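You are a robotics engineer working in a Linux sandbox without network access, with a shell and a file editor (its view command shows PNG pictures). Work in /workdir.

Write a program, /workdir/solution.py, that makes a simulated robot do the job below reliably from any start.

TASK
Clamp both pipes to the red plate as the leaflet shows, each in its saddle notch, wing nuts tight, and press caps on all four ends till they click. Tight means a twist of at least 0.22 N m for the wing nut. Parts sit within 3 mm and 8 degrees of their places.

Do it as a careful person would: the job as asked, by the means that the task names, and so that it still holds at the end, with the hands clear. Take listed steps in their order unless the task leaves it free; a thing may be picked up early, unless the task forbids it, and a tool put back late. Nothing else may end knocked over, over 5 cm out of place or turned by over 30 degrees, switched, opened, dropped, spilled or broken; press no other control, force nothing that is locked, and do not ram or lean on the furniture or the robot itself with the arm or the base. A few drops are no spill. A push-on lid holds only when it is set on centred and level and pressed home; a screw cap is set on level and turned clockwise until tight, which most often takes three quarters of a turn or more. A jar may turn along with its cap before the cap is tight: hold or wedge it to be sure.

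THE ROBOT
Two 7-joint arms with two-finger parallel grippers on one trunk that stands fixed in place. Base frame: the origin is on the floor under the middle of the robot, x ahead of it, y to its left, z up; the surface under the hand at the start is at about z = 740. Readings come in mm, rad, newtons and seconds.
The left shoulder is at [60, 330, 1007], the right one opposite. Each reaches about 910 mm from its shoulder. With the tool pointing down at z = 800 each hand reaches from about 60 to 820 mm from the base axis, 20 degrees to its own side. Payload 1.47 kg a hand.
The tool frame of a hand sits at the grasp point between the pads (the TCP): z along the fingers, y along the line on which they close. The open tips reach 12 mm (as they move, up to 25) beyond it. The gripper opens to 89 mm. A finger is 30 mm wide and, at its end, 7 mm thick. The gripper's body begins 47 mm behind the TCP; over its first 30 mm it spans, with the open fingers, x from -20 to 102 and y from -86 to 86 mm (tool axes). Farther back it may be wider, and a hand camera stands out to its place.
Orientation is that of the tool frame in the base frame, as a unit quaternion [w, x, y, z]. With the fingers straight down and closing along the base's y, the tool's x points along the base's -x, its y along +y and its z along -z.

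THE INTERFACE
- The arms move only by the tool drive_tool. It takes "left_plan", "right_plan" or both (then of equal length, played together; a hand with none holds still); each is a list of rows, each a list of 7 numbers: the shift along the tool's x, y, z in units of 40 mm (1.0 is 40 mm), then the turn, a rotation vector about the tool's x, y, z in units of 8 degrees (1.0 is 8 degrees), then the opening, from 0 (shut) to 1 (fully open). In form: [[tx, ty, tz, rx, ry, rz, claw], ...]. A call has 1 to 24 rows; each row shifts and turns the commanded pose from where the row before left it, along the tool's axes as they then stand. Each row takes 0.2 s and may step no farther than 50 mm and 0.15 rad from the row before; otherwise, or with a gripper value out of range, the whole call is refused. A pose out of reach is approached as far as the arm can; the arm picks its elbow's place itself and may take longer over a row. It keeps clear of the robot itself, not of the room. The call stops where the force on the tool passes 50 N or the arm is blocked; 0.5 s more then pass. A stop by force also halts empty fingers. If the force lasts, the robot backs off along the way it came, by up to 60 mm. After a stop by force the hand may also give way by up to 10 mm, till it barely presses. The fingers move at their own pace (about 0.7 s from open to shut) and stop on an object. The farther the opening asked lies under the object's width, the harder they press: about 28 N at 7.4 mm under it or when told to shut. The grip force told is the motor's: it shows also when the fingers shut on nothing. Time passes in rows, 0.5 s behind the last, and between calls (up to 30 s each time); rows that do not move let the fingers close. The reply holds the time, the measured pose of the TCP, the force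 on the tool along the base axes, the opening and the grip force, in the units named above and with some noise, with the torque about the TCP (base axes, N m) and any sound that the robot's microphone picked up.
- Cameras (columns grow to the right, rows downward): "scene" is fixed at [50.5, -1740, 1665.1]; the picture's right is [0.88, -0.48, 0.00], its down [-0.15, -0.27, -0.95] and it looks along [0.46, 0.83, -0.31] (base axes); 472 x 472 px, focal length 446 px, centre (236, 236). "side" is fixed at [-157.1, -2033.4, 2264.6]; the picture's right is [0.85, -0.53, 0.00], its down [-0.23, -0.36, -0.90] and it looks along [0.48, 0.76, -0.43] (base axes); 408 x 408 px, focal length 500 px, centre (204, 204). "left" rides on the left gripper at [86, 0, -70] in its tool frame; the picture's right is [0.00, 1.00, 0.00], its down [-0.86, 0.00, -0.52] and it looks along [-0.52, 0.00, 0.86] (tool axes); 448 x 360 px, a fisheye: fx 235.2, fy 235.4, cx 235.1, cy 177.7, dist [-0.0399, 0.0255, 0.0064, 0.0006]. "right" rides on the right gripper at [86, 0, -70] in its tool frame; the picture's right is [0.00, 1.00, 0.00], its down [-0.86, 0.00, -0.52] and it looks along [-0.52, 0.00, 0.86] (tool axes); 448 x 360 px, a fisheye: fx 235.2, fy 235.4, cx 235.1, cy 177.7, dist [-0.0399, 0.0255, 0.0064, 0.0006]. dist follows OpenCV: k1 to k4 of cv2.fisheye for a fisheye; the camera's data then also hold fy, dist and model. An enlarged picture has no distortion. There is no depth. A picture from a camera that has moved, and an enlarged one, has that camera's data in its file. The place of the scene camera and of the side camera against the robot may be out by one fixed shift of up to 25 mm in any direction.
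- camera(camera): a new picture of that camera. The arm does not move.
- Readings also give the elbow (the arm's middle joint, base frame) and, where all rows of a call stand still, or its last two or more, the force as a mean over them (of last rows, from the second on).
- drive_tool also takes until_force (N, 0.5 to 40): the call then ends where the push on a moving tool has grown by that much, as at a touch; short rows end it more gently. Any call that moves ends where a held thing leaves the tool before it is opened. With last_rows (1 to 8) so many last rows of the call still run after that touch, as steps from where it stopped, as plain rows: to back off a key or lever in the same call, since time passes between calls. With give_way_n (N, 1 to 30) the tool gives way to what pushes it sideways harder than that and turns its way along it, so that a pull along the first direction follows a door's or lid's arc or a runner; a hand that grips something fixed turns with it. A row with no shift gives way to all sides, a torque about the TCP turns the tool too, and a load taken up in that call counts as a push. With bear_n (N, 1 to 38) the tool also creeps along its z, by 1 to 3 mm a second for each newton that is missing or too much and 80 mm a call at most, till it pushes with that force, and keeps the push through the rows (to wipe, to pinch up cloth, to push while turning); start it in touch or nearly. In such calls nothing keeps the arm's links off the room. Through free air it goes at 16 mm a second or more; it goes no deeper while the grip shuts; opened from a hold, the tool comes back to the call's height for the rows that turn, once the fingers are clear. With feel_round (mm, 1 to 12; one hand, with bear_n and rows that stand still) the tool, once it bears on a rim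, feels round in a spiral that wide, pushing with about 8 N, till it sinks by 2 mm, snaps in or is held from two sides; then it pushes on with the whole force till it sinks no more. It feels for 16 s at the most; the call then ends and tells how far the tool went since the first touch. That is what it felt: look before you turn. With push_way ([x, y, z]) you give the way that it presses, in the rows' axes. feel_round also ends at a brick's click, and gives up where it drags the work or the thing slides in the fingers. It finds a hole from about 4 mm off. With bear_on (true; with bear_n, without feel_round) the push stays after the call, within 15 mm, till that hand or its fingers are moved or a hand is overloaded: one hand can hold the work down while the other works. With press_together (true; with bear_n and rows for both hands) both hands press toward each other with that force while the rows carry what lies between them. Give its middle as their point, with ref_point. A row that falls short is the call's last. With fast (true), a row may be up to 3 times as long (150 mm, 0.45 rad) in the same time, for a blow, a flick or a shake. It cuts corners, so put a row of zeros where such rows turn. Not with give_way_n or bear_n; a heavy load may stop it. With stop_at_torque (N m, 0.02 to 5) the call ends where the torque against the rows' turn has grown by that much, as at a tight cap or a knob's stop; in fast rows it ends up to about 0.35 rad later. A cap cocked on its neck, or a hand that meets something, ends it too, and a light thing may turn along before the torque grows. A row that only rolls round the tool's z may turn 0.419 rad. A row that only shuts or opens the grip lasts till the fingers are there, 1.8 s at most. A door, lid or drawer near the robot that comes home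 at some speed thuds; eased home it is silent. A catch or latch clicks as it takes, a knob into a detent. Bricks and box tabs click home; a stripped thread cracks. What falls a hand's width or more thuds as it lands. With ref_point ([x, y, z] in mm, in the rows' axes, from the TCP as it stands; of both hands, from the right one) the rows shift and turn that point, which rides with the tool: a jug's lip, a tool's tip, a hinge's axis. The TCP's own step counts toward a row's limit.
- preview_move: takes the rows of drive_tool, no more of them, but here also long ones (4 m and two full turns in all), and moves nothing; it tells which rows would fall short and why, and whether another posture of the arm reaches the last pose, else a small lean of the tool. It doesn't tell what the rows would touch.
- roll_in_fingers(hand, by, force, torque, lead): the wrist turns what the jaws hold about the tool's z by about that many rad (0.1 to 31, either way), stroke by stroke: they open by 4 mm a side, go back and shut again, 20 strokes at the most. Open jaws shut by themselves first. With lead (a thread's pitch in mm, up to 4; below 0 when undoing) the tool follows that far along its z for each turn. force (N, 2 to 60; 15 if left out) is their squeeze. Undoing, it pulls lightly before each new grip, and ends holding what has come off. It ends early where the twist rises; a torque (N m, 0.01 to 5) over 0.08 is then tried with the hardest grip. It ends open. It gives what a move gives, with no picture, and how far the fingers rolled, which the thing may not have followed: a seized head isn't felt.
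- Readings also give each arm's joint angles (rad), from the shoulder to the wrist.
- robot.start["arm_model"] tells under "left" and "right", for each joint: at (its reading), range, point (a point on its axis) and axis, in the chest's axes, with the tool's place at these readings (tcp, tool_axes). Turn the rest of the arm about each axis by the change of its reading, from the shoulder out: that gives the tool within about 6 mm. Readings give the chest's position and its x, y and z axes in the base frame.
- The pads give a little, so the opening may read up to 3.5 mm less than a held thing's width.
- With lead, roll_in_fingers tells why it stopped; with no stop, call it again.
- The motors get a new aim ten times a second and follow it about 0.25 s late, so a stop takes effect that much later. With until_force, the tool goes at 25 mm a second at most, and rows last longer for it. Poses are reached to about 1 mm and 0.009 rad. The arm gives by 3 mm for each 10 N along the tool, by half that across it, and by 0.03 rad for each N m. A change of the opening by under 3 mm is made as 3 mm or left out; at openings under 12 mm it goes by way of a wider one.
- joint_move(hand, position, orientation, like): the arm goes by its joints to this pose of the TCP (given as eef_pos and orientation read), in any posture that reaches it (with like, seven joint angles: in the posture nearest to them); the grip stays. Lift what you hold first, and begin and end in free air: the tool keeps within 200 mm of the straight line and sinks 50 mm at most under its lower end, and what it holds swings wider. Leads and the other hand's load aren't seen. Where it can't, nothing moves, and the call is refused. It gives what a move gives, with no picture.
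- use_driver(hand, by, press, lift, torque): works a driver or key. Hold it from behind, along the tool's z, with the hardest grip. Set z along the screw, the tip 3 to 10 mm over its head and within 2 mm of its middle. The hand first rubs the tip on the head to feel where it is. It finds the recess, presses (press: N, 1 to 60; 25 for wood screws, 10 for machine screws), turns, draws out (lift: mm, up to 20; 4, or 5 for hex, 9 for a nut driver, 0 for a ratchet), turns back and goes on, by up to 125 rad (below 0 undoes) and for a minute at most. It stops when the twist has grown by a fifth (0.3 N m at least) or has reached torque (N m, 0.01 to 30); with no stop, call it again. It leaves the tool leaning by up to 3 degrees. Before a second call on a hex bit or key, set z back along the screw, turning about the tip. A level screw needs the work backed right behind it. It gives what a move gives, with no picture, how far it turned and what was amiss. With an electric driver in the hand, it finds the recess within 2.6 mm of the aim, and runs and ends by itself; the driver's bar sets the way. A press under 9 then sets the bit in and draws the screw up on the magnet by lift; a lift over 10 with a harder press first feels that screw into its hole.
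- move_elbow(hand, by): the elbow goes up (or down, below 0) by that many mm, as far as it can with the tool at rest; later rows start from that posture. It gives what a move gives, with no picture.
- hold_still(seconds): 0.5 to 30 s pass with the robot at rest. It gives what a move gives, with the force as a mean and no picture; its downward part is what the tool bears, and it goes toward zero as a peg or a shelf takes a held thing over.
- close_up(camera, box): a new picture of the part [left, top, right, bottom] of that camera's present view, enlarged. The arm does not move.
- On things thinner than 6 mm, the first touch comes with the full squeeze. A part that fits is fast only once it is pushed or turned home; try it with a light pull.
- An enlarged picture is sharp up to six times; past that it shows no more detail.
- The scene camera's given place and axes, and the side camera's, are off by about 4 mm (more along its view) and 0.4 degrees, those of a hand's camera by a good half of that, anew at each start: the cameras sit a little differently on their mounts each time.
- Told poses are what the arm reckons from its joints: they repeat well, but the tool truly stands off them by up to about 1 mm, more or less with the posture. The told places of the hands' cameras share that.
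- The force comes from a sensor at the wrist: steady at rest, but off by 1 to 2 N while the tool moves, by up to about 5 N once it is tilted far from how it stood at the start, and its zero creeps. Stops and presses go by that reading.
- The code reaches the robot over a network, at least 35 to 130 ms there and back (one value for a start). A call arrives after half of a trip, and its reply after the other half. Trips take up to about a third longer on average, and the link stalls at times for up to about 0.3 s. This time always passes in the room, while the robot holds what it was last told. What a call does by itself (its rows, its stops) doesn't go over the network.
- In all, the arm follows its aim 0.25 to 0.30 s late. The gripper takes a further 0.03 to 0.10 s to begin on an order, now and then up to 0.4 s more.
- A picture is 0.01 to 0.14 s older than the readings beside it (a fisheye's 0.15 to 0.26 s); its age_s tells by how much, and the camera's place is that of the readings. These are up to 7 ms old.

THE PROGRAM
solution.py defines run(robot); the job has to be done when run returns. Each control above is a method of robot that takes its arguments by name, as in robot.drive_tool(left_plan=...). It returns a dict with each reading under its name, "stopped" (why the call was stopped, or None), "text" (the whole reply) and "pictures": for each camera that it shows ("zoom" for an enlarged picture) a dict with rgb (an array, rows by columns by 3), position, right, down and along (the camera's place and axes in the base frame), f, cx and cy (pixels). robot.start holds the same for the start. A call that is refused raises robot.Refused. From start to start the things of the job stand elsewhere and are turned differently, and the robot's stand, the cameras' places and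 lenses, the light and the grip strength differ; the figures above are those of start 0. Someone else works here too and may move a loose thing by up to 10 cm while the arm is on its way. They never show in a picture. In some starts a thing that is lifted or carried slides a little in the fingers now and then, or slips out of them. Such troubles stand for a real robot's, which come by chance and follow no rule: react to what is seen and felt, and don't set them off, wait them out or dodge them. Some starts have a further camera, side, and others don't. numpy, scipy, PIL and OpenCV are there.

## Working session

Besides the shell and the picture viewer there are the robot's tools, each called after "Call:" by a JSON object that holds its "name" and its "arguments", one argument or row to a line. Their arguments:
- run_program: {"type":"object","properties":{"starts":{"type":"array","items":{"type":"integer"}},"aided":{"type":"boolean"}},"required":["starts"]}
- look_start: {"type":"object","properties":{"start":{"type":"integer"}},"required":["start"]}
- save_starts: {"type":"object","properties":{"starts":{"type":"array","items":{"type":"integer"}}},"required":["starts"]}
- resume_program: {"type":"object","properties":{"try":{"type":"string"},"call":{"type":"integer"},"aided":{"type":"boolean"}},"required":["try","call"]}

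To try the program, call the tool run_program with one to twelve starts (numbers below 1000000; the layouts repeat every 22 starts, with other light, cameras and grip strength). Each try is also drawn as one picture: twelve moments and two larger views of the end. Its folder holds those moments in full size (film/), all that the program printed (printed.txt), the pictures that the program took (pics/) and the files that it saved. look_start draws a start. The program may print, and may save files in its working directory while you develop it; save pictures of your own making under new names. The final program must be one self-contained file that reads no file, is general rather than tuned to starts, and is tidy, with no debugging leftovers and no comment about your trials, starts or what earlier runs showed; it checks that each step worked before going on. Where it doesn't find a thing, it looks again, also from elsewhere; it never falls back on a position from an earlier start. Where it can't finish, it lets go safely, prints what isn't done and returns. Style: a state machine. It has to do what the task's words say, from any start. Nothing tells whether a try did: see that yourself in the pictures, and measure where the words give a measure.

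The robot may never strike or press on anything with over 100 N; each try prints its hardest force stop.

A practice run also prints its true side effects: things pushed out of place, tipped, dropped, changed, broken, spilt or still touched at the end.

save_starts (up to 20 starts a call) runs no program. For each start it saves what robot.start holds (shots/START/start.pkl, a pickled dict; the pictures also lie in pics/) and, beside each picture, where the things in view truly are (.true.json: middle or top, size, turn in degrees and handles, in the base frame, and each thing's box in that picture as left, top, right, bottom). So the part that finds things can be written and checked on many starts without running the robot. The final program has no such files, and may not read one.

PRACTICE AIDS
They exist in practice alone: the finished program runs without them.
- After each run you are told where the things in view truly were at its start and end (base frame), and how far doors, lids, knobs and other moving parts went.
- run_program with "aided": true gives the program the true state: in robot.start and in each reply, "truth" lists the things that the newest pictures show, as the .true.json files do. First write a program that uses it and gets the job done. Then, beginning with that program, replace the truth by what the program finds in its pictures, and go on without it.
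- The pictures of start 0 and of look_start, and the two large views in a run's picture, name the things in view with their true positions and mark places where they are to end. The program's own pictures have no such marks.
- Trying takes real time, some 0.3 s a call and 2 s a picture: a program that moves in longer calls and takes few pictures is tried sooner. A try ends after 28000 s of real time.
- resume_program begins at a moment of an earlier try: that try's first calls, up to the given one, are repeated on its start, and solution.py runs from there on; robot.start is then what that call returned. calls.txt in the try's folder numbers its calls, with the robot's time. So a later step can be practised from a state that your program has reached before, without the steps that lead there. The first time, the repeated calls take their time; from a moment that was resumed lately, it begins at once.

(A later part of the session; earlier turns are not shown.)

View /workdir/my/a.png

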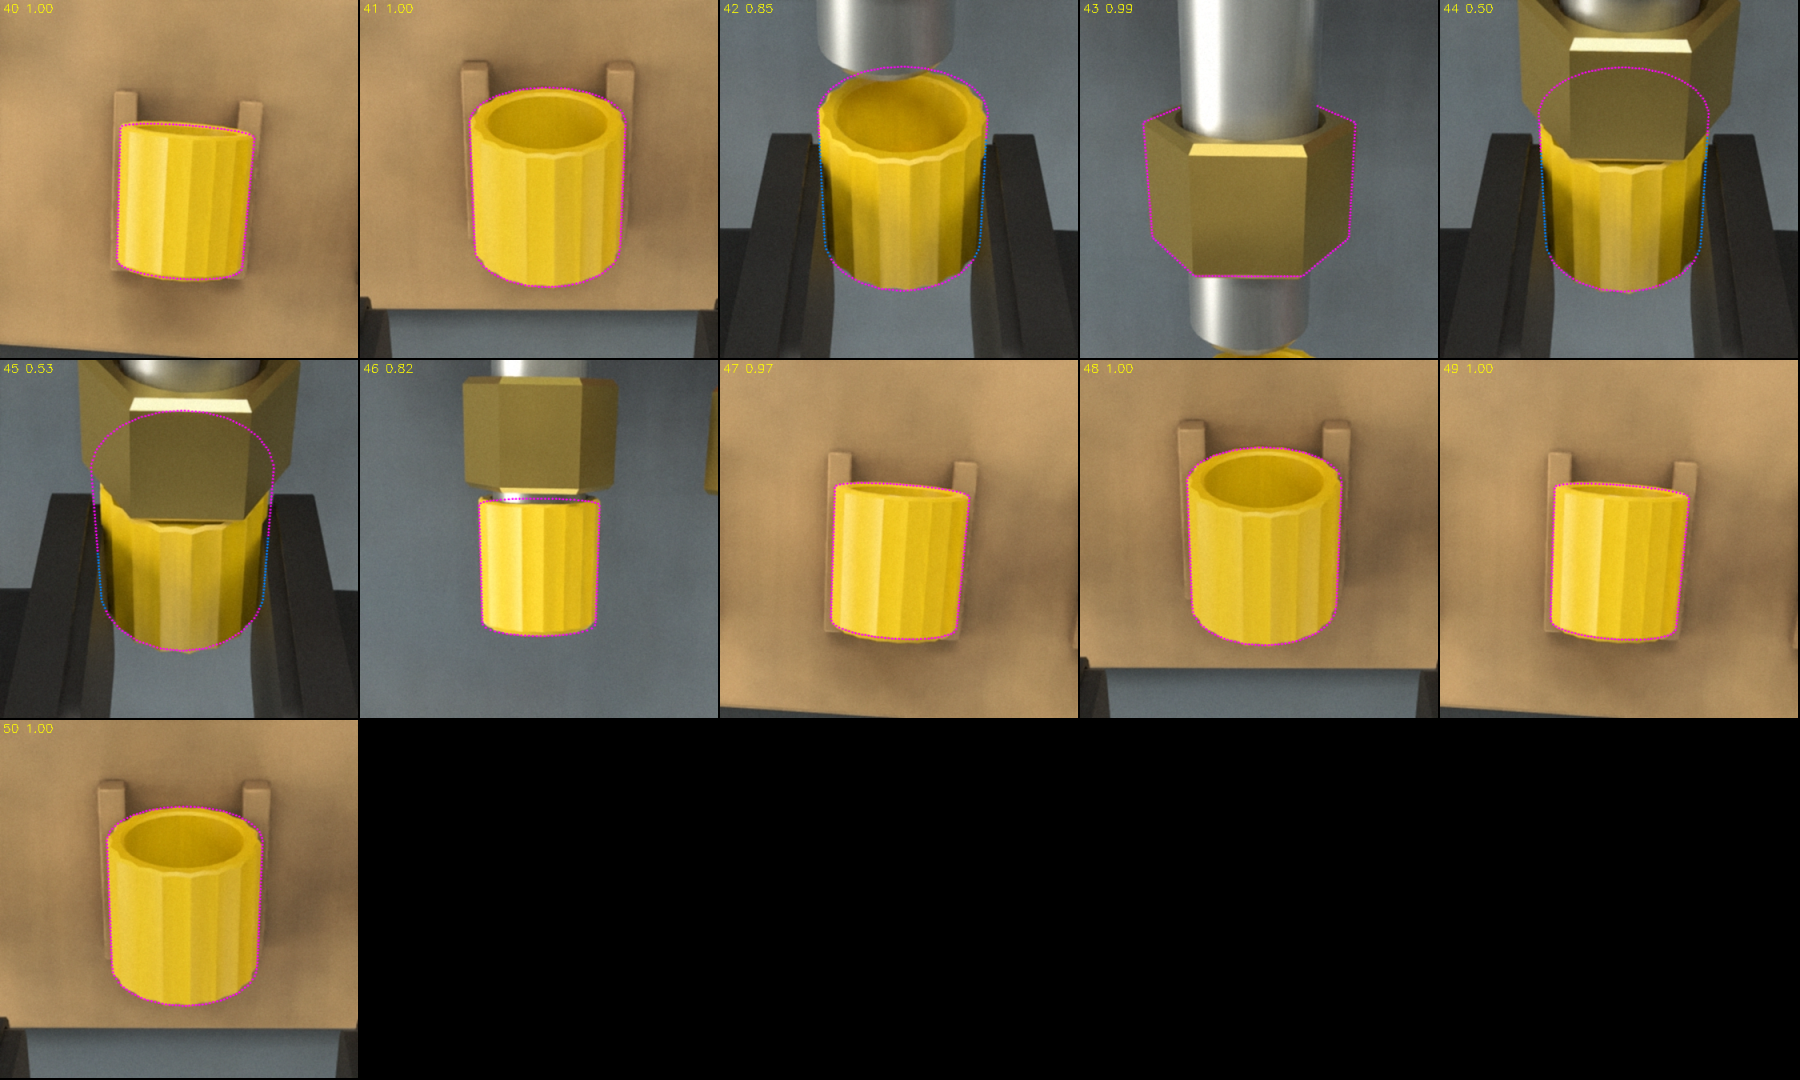

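```bash
cd /workdir; ls; ls src my runs; wc -l src/*.py; cat my/mk.sh; cat my/ed.py
```

```text
my
pics
runs
shots
solution.py
src
start0
my:
a.png
b.png
c.png
cal0.npy
cal1.py
cal2.py
cal3.npy
cal3.py
cal4.npy
cal4.py
col.py
e1.py
e2.py
e3.py
e4.py
e5.py
ed.py
fit.py
g1.py
g2.py
g3.py
g4.py
g5.py
geo.py
lay.png
lay.py
lib.py
mk.sh
mont.py
t.py

runs:
001_start0
003_start0
004_start0
005_start0
006_start0
007_start0
008_start0
008_start1
008_start5
009_start0
009_start1
009_start17
009_start19
010_start0
010_start1
010_start17
010_start19
011_start0
012_start0
013_start0
013_start1
013_start10
013_start11
013_start2
013_start3
013_start4
013_start5
013_start6
013_start7
013_start8
013_start9
014_start0
014_start10
014_start13
014_start17
014_start19
014_start2
014_start3
014_start4
014_start6
014_start7
014_start8
014_start9
015_start0
015_start1
015_start3
016_start0
016_start1
016_start3
017_start0
017_start1
017_start3
017_start4
018_start0
019_start0
020_start0
021_start0

src:
a_head.py
b_vision.py
c_arm.py
d_kinds.py
dev.py
e_bench.py
f_plan.py
g_job.py
off.py
t.py
t2.py
t3.py
x1.py
x2.py
x3.py
x4.py
x5.py
x6.py
  268 src/a_head.py
  239 src/b_vision.py
  187 src/c_arm.py
  278 src/d_kinds.py
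  124 src/dev.py
  200 src/e_bench.py
  149 src/f_plan.py
  324 src/g_job.py
   12 src/off.py
   23 src/t.py
   14 src/t2.py
   22 src/t3.py
   17 src/x1.py
   55 src/x2.py
   38 src/x3.py
   25 src/x4.py
    3 src/x5.py
    5 src/x6.py
 1983 total
#!/bin/bash
# usage: mk.sh [experiment.py]  (no argument: the final program)
cd /workdir/src
if [ -z "$1" ]; then cat [a-z]_*.py > ../solution.py; else cat [a-z]_*.py dev.py "$1" > ../solution.py; fi
python3 -c "import ast;ast.parse(open('/workdir/solution.py').read())"
def sub(p,*pairs):
    p='/workdir/src/'+p; s=open(p).read()
    for a,b in zip(pairs[::2],pairs[1::2]):
        assert s.count(a)==1,(p,a,s.count(a))
        s=s.replace(a,b)
    open(p,'w').write(s)
def between(p,a,b,new):
    p='/workdir/src/'+p; s=open(p).read()
    assert s.count(a)==1,(p,a,s.count(a))
    i=s.index(a); j=len(s) if b is None else s.index(b,i+1)
    open(p,'w').write(s[:i]+new+s[j:])
```

```bash
cd /workdir/src; cat a_head.py b_vision.py
```

```text
"""Clamp two U-pipes to the red plate and cap their ends.

Lengths are in mm, angles in rad, and poses are 4 x 4 matrices in the base frame.
Parts are spotted by colour in the pictures of the hand cameras and measured by
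fitting their outlines. A state machine takes the leaflet's steps in order and
checks each one before it goes on.
"""
import itertools
from collections import namedtuple

import cv2
import numpy as np
from scipy import ndimage
from scipy.optimize import least_squares
from scipy.spatial import ConvexHull, cKDTree
from scipy.spatial.transform import Rotation

DEG = np.pi / 180


class Trouble(Exception):
    """A step did not go as planned; the message says what was noticed."""


# ---------------------------------------------------------------- poses

def shift(x=0.0, y=0.0, z=0.0):
    pose = np.eye(4)
    pose[:3, 3] = x, y, z
    return pose


def turn(x=0.0, y=0.0, z=0.0):
    pose = np.eye(4)
    pose[:3, :3] = Rotation.from_rotvec([x, y, z]).as_matrix()
    return pose


def inv(pose):
    return np.linalg.inv(pose)


def at(pose):
    return pose[:3, 3]


def rotvec(pose):
    return Rotation.from_matrix(pose[:3, :3]).as_rotvec()


def carry(pose, points):
    return np.asarray(points, float) @ pose[:3, :3].T + at(pose)


def nudge(pose, by):
    """The pose shifted by by[:3] and turned about its own origin by by[3:], in the outer axes."""
    return shift(*(at(pose) + by[:3])) @ turn(*by[3:]) @ shift(*-at(pose)) @ pose


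def raised(pose, height):
    return shift(z=height) @ pose


def at_height(pose, z):
    return raised(pose, z - at(pose)[2])


def norm(vector):
    return float(np.linalg.norm(vector))


def wrap(angle):
    return (angle + np.pi) % (2 * np.pi) - np.pi


def heading(pose):
    """The turn about the vertical, as told by the pose's y axis."""
    return np.arctan2(-pose[0, 1], pose[1, 1])


def gap(a, b):
    """The distance and the angle between two poses."""
    return norm(at(a) - at(b)), norm(rotvec(inv(a) @ b))


DOWN = turn(y=np.pi)


def upright(position, yaw):
    """A tool pose with the fingers straight down; at yaw 0 the camera is on the robot's side."""
    return shift(*position) @ turn(z=yaw) @ DOWN


# ---------------------------------------------------------------- shapes

class Shape:
    """A union of convex solids that stands out by one colour, except where the hiders cross its outline."""

    def __init__(self, colour, solids, hiders=()):
        self.colour = colour
        self.solids = solids
        self.hiders = list(hiders)
        self.corners = np.vstack(solids)

    def moved(self, pose):
        return Shape(self.colour, *([carry(pose, solid) for solid in group] for group in (self.solids, self.hiders)))


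def corners(shapes, pose=np.eye(4)):
    return carry(pose, np.vstack([shape.corners for shape in shapes]))


def wireframe(solids):
    """Points a few mm apart on the edges and faces of convex solids."""
    lines = []
    for solid in solids:
        edges = {tuple(sorted(pair)) for face in ConvexHull(solid).simplices for pair in itertools.combinations(face, 2)}
        lines += [np.linspace(solid[a], solid[b], int(norm(solid[a] - solid[b]) / 4) + 2) for a, b in edges]
    points = np.vstack(lines)
    return points[np.unique(np.round(points / 1.5), axis=0, return_index=True)[1]]


def block(xs, ys, zs):
    return np.array(list(itertools.product(xs, ys, zs)), float)


def slab(half_x, half_y, low, high):
    return block((-half_x, half_x), (-half_y, half_y), (low, high))


def grid(xs, ys, z, pitch):
    """Points that cover a level rectangle."""
    return block(*(np.linspace(*span, int(np.ptp(span) / pitch) + 2) for span in (xs, ys)), (z,))


def ring(radius, z=0.0, sides=24):
    angles = np.arange(sides) * 2 * np.pi / sides
    return np.c_[radius * np.sin(angles), radius * np.cos(angles), np.full(sides, z)]


def rod(radius, low, high, sides=24):
    return np.r_[ring(radius, low, sides), ring(radius, high, sides)]


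ALONG_X = turn(y=np.pi / 2)

# The plate's frame lies in the middle of its top, with x away from the robot.
PLATE_HEIGHT = 26.0
PAD_TOP = 2.85
STUD_TOP = 49.0
STUDS = [shift(-47.1, 85.1), shift(-47.1, -85.1)]
PLATE = [Shape('red', [slab(87.6, 135.1, -6, 0)]),
         Shape('not red', [carry(stud, slab(16.7, 35.5, 0, PAD_TOP)) for stud in STUDS]
               + [slab(8.4, 38.4, 0, 0.1) + (-57.2, 0, 0)])]
PLATE_CLOUD = np.r_[grid((-87.6, 87.6), (-135.1, 135.1), 0, 6), wireframe(
    [solid for shape in PLATE for solid in shape.solids]
    + [carry(stud, rod(4, 0, STUD_TOP, 8)) for stud in STUDS]
    + [block(xs, (-15, 15), (0, 19)) for xs in ((4, 14), (32, 54), (72, 84))]
    + [rod(9, -PLATE_HEIGHT, 7, 8) + corner for corner in block((-73, 73), (-121, 121), (0,))])]

# A saddle's, a cover's and a nut's frame lies in the middle of its underside, with y along it.
SADDLE_HEIGHT = 13.6
NOTCH_HEIGHT = 14.0
COVER_HEIGHT = 4.5


def saddle_shape():
    arc = np.linspace(0.05, np.pi - 0.05, 7)
    top = [(-33.85, SADDLE_HEIGHT)]
    for middle in (-20.1, 20.1):
        top += zip(middle - 8.26 * np.cos(arc), NOTCH_HEIGHT - 8.26 * np.sin(arc))
    top.append((33.85, SADDLE_HEIGHT))
    return Shape('green', [np.array([(x, y, z) for x in (-15.1, 15.1) for y, z in (a, b, (a[0], 0), (b[0], 0))])
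                           for a, b in zip(top, top[1:])])


def nut_shape():
    wing = [(6.8, 11.2), (7.45, 2.8), (10.9, 3.4), (17.8, 9.95), (19.3, 15.1), (17.9, 19.5), (14.2, 20), (10.7, 17.2)]
    wings = [np.array([(x, side * y, z) for x in (-2.2, 2.2) for y, z in wing]) for side in (1, -1)]
    return Shape('yellow', [np.r_[ring(8.4), ring(7.3, 11.2)]] + wings)


def pipe_path(half_span, depth, bend):
    """Points (x, y, heading) on a pipe's centre line; its frame lies between the two hexagons."""
    half = [(-20.5, -half_span, 0.0)]
    half += [(depth - bend + bend * np.sin(a), bend - half_span - bend * np.cos(a), a)
             for a in np.linspace(0, np.pi / 2, 7)]
    return half + [(x, -y, np.pi - a) for x, y, a in half[::-1]]


def pipe_shapes(half_span, depth, bend):
    hexagon = carry(ALONG_X, rod(12.7, -7.5, 7.5, 6))
    rings = [carry(shift(x, y) @ turn(z=a) @ ALONG_X, ring(8, 0, 16)) for x, y, a in pipe_path(half_span, depth, bend)]
    leg, aside = carry(ALONG_X, rod(8, 7.5, 60)), np.array([0, half_span, 0])
    return [Shape('yellow', [hexagon + aside, hexagon - aside], [leg + aside, leg - aside]),
            Shape('steel', [np.r_[a, b] for a, b in zip(rings, rings[1:])])]


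# ---------------------------------------------------------------- the gripper

FULL_OPENING = 88.9
CAMERA_TILT = np.arcsin(0.5172)
MOUNT = shift(85.8, 0, -69.9) @ turn(y=-CAMERA_TILT) @ turn(z=np.pi / 2)


def tip_reach(opening):
    """How far the fingertips reach beyond the TCP."""
    return np.sqrt(55 ** 2 - (opening / 2 - 9) ** 2) - 30


def both_sides(boxes):
    boxes = np.array(boxes, float)
    return np.r_[boxes, np.sort(boxes * (1, -1, 1), axis=1)]


def finger_boxes(opening):
    """The two fingers as they look: boxes (low corner, high corner) in the tool frame."""
    tip, face = tip_reach(opening) - 1.9, opening / 2
    return both_sides([[(-13.9, face, tip - 36), (13.9, face + 1, tip)],
                       [(-16.4, face + 1, tip - 38), (16.4, face + 7, tip - 1)],
                       [(-8.1, face + 1, tip - 38), (8.1, face + 14.1, tip - 9.75)]])


def finger_shape(opening):
    return Shape('dark', [block(*box.T) for box in finger_boxes(opening)])


def sight_boxes(opening):
    """What of the gripper stands in the camera's view: fingers, links and palm."""
    tip, face = tip_reach(opening), opening / 2
    links = both_sides([[(-17, face, tip - 56), (17, face + 24, tip - 38)],
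                        [(-12, face + 5, -90), (12, face + 42, tip - 54)]])
    return np.r_[finger_boxes(opening), links, [[(-26, -56, -80), (32, 56, -46)]]]


def hand_boxes(opening):
    """All of the hand that may touch things: also the fingertips, body, camera, plug and wrist."""
    tip, face = tip_reach(opening), opening / 2
    return np.r_[sight_boxes(opening), both_sides([[(-15, face, tip - 10), (15, face + 7, tip)]]),
                 [[(-38, -50, -190), (38, 50, -80)], [(30, -22, -135), (112, 22, -47)],
                  [(-60, -17, -122), (-30, 17, -79)], [(-55, -55, -300), (55, 55, -185)]]]


def clearance(tool, opening, obstacles):
    """The least distance between the hand and the obstacle points; below 0 where they overlap."""
    points, least = carry(inv(tool), obstacles), 20.0
    points = points[(np.abs(points - (25, 0, -135)) < (110, 110, 185)).all(axis=1)]
    for low, high in hand_boxes(opening):
        outside = np.maximum(low - points, points - high)
        outside = outside[outside.max(axis=1) < least]
        if len(outside):
            depth = outside.max(axis=1)
            least = min(least, np.where(depth > 0, np.linalg.norm(np.maximum(outside, 0), axis=1), depth).min())
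    return least


Grip = namedtuple('Grip', 'tool width cost')


def grasp(point, yaw, width, depth, offset=0.0, lean=0.0, cost=0.0):
    """A grip on a point, with the fingertips that deep below it.

    The point lies offset toward the camera from the pads' middle, and a lean lifts the camera.
    """
    x = offset - 13 * np.sin(lean)
    z = tip_reach(width) - (depth - (x + 15 * np.sign(lean)) * np.sin(lean)) / np.cos(lean)
    tool = upright(point, yaw) @ turn(y=lean) @ shift(-x, 0, -z)
    return Grip(tool, width, cost + abs(lean) / (8 * DEG))


# ---------------------------------------------------------------- pictures

class View:
    """A picture of a hand camera, with the hand's pose and opening at that moment."""

    def __init__(self, picture, arm):
        self.arm = arm
        self.opening = arm.opening
        self.rgb = np.asarray(picture['rgb'])
        self.size = np.array(self.rgb.shape[1::-1])
        self.focal = np.array([picture['f'], picture.get('fy', picture['f'])])
        self.centre = np.array([picture['cx'] - 0.3, picture['cy'] - 0.4])
        self.bend = picture['dist'] if picture.get('model') == 'fisheye' else None
        u, _, vt = np.linalg.svd(np.c_[picture['right'], picture['down'], picture['along']])
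        told = shift(*picture['position'])
        told[:3, :3] = u @ vt
        self.tool = told @ inv(MOUNT)
        self.layers = {}

    @property
    def pose(self):
        return self.tool @ self.arm.mount

    def pixels(self, points):
        """Where points given in the camera's frame show in the picture."""
        off_axis = np.maximum(np.hypot(points[:, 0], points[:, 1]), 1e-9)
        if self.bend is None:
            radius = off_axis / np.maximum(points[:, 2], 1e-3)
        else:
            angle = np.arctan2(off_axis, points[:, 2])
            radius = angle * np.polyval([*self.bend[::-1], 1], angle ** 2)
        return self.centre + self.focal * points[:, :2] * (radius / off_axis)[:, None]

    def project(self, points):
        return self.pixels(carry(inv(self.pose), points))

    def shows(self, points, margin=3.0):
        """Which points lie in the picture and are not hidden by the gripper, grown by margin."""
        uv = self.project(points)
        seen = ((uv > 3) & (uv < self.size - 4)).all(axis=1)
        eye = at(self.arm.mount)
        rays = carry(inv(self.tool), points) - eye
        rays[rays == 0] = 1e-9
        for low, high in sight_boxes(self.opening):
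            a, b = (low - margin - eye) / rays, (high + margin - eye) / rays
            enter, leave = np.minimum(a, b).max(axis=1), np.maximum(a, b).min(axis=1)
            seen &= (enter > leave) | (enter > 1) | (leave < 0)
        return seen

    def layer(self, colour):
        """How strongly each pixel shows the colour, in units of the table's brightness."""
        if colour not in self.layers:
            red, green, blue = cv2.split(self.balanced())
            strength = {'red': lambda: np.maximum(red - np.maximum(green, blue), 0),
                        'not red': lambda: -self.layer('red'),
                        'green': lambda: np.maximum(green - np.maximum(red, blue), 0),
                        'yellow': lambda: np.maximum(np.minimum(red, green) - blue, 0),
                        'any': lambda: cv2.merge([red, green, blue]),
                        'steel': lambda: np.minimum(np.minimum(red, green), blue),
                        'light': lambda: np.maximum(np.maximum(red, green), blue),
                        'dark': lambda: -self.layer('light')}
            self.layers[colour] = strength[colour]()
        return self.layers[colour]

    def balanced(self):
        if 'all' not in self.layers:
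            self.layers['all'] = cv2.GaussianBlur(self.rgb.astype(np.float32), (0, 0), 0.8) / self.arm.grey
        return self.layers['all']

    def mask(self, colour):
        """How surely each pixel has the colour, from 0 to 1."""
        light = self.layer('light') + 0.05
        if colour == 'paper':
            return ramp(self.balanced()[..., 0], 0.9, 1.5) * ramp(self.layer('steel') / light, 0.6, 0.75)
        low, high = {'red': (0.33, 0.48), 'green': (0.12, 0.25), 'yellow': (0.12, 0.25), 'cap': (0.45, 0.6)}[colour]
        return ramp(self.layer('yellow' if colour == 'cap' else colour) / light, low, high)


def ramp(values, zero, one):
    return np.clip((values - zero) / (one - zero), 0, 1)


def sample(image, uv):
    return ndimage.map_coordinates(image, [uv[..., 1], uv[..., 0]], order=1, mode='nearest')


def silhouette(view, shape, seen):
    """Points on the shape's outline, in its own frame, and their outward normals in the picture.

    seen is the shape's pose in the camera's frame.
    """
    covered = np.zeros(view.rgb.shape[:2], np.uint8)
    points, normals = [np.zeros((0, 3))], [np.zeros((0, 2))]
    for number, solid in enumerate(shape.solids + shape.hiders):
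        uv = np.clip(view.pixels(carry(seen, solid)), -3000, 3000)
        hull = cv2.convexHull(uv.astype(np.float32), clockwise=False, returnPoints=False)[:, 0]
        cv2.fillConvexPoly(covered, np.round(uv[hull] * 16).astype(np.int32), 1, shift=4)
        for a, b in zip(hull, np.roll(hull, -1)):
            along = uv[b] - uv[a]
            length = norm(along)
            if length > 1 and number < len(shape.solids):
                count = max(1, int(length / 4))
                share = (np.arange(count)[:, None] + 0.5) / count
                points.append(solid[a] * (1 - share) + solid[b] * share)
                normals.append(np.tile([along[1] / length, -along[0] / length], (count, 1)))
    points, normals = np.vstack(points), np.vstack(normals)
    outside = view.pixels(carry(seen, points)) + 2 * normals
    keep = ((outside > 3) & (outside < view.size - 4)).all(axis=1) & (sample(covered, outside) == 0)
    return points[keep], normals[keep]


def find_edges(image, uv, normals, reach):
    """For each point, where along its normal the image falls (a colour image: changes) most, and by how much."""
    steps = np.arange(-reach - 2, reach + 2.01, 0.5)
    line = uv[:, None] + steps[:, None] * normals[:, None]
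    profiles = np.array([sample(channel, line) for channel in cv2.split(image)])
    falls = profiles[..., :-6] - profiles[..., 6:]
    fall = falls[0] if len(falls) == 1 else np.abs(falls).mean(axis=0)
    best = fall[:, 1:-1].argmax(axis=1) + 1
    before, peak, after = (fall[np.arange(len(uv)), best + k] for k in (-1, 0, 1))
    fine = np.clip(0.5 * (before - after) / np.minimum(before - 2 * peak + after, -1e-9), -1, 1)
    return steps[best + 3] + 0.5 * fine, peak


def align(sightings, placing, slack, reaches):
    """Find the parameters x that lay the outlines of shapes on the edges in pictures.

    sightings lists (view, shape), and placing(x) gives each shape's pose in its camera's frame.
    x starts at 0 and is held there within about slack; reaches are the mm searched in each round.
    Returns x and the share of the visible outline that lies on an edge.
    """
    slack = np.asarray(slack, float)
    x = np.zeros(len(slack))

    def match(reach):
        found = []
        for (view, shape), seen in zip(sightings, placing(x)):
            points, normals = silhouette(view, shape, seen)
            if shape.colour == 'dark':
                keep = points[:, 2] > shape.corners[:, 2].max() - 27
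            else:
                keep = view.shows(carry(view.pose @ seen, points), 0.7)
            points, normals = points[keep], normals[keep]
            uv = view.pixels(carry(seen, points))
            grain = carry(seen, points)[:, 2] / view.focal[0]
            span = max(1.5, reach / np.median(grain)) if keep.any() else 1.5
            offsets, contrast = find_edges(view.layer(shape.colour), uv, normals, min(span, 60))
            found.append((points, normals, uv + offsets[:, None] * normals, grain, contrast > 0.05))
        return found

    def misses(values, found):
        return np.concatenate([(((view.pixels(carry(seen, points)) - edges) * normals).sum(axis=1) * grain)
                               for (view, _), seen, (points, normals, edges, grain, _)
                               in zip(sightings, placing(values), found)])

    for reach in reaches:
        found = match(reach)
        clear = np.concatenate([entry[4] for entry in found])
        if clear.sum() < 12:
            return x, 0.0
        spread = max(0.25, reach / 4)
        weight = np.sqrt(40 * len(sightings) / clear.sum()) / spread

        def cost(scaled):
            miss = misses(scaled * slack, found)[clear] / spread
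            return np.r_[np.sign(miss) * np.sqrt(np.log1p(miss ** 2)) * weight * spread, scaled]

        x = least_squares(cost, x / slack, diff_step=None, max_nfev=12).x * slack
    found = match(1.5)
    clear = np.concatenate([entry[4] for entry in found])
    return x, float(np.mean(clear & (np.abs(misses(x, found)) < 0.6))) if len(clear) > 12 else 0.0


def fit(shapes, views, guess, slack, reaches=(6, 3, 1.5, 1), axes=np.eye(4)):
    """The pose near guess at which shapes match the views, and how well they do (0 to 1).

    slack is the doubt in its shift and turn along the given axes.
    """
    sightings = list(itertools.product(views, shapes))
    cameras = [inv(view.pose) for view, _ in sightings]
    local = inv(axes) @ guess

    def placing(x):
        pose = axes @ nudge(local, x)
        return [camera @ pose for camera in cameras]

    x, support = align(sightings, placing, slack, reaches)
    return axes @ nudge(local, x), support


class Plan:
    """A view redrawn as a map of one level, seen from above; rows run along x, columns along y."""

    def __init__(self, view, level, low, high, cell):
        self.view, self.level, self.low, self.cell = view, level, np.asarray(low, float), cell
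        xs, ys = np.meshgrid(np.arange(low[0], high[0], cell), np.arange(low[1], high[1], cell), indexing='ij')
        self.points = np.stack([xs, ys, np.full(xs.shape, level)], axis=-1)
        flat = self.points.reshape(-1, 3)
        self.uv = view.project(flat).reshape(*xs.shape, 2).astype(np.float32)
        sight = at(view.pose) - flat
        steep = np.hypot(sight[:, 0], sight[:, 1]) < 1.45 * sight[:, 2]
        self.valid = (view.shows(flat) & steep).reshape(xs.shape)

    def redraw(self, image):
        return cv2.remap(image, self.uv, None, cv2.INTER_LINEAR)

    def mask(self, colour):
        return self.redraw(self.view.mask(colour)) * self.valid

    def largest(self, mask):
        """The points of the mask's largest patch."""
        labels, count = ndimage.label(mask)
        return self.points[labels == 1 + np.bincount(labels.ravel(), minlength=2)[1:].argmax()]


def recognise(view, colour, near, radius, shapes, rest, yaws, cell=1.0):
    """Lay the shapes, resting in the pose rest turned by each yaw, over the colour around near.

    rest has its true height. Returns the best score (1 is a perfect match) and its pose.
    """
    level = corners(shapes, rest)[:, 2].mean()
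    half = int(np.abs(corners(shapes, rest) - (0, 0, level)).max() * 1.3 / cell + 8)
    plan = Plan(view, level, near[:2] - radius - half * cell, near[:2] + radius + half * cell, cell)
    mask, eye = plan.mask(colour).astype(np.float32), at(view.pose) - (*near[:2], 0)
    best = (-1.0, None)
    for yaw in yaws:
        inside = np.zeros((2 * half + 1,) * 2, np.uint8)
        for solid in (solid for shape in shapes for solid in shape.solids):
            sight = carry(turn(z=yaw) @ rest, solid) - eye
            flat = (eye + sight * (level - eye[2]) / sight[:, 2:])[:, 1::-1] / cell + half
            cv2.fillConvexPoly(inside, cv2.convexHull(np.round(flat * 16).astype(np.int32)), 1, shift=4)
        around = cv2.dilate(inside, np.ones((7, 7), np.uint8)) - inside
        score = cv2.matchTemplate(mask, (inside / inside.sum() - around / around.sum()).astype(np.float32), cv2.TM_CCORR)
        row, column = np.unravel_index(score.argmax(), score.shape)
        if score.max() > best[0]:
            best = (float(score.max()), shift(*plan.points[row + half, column + half, :2]) @ turn(z=yaw) @ rest)
    return best
```

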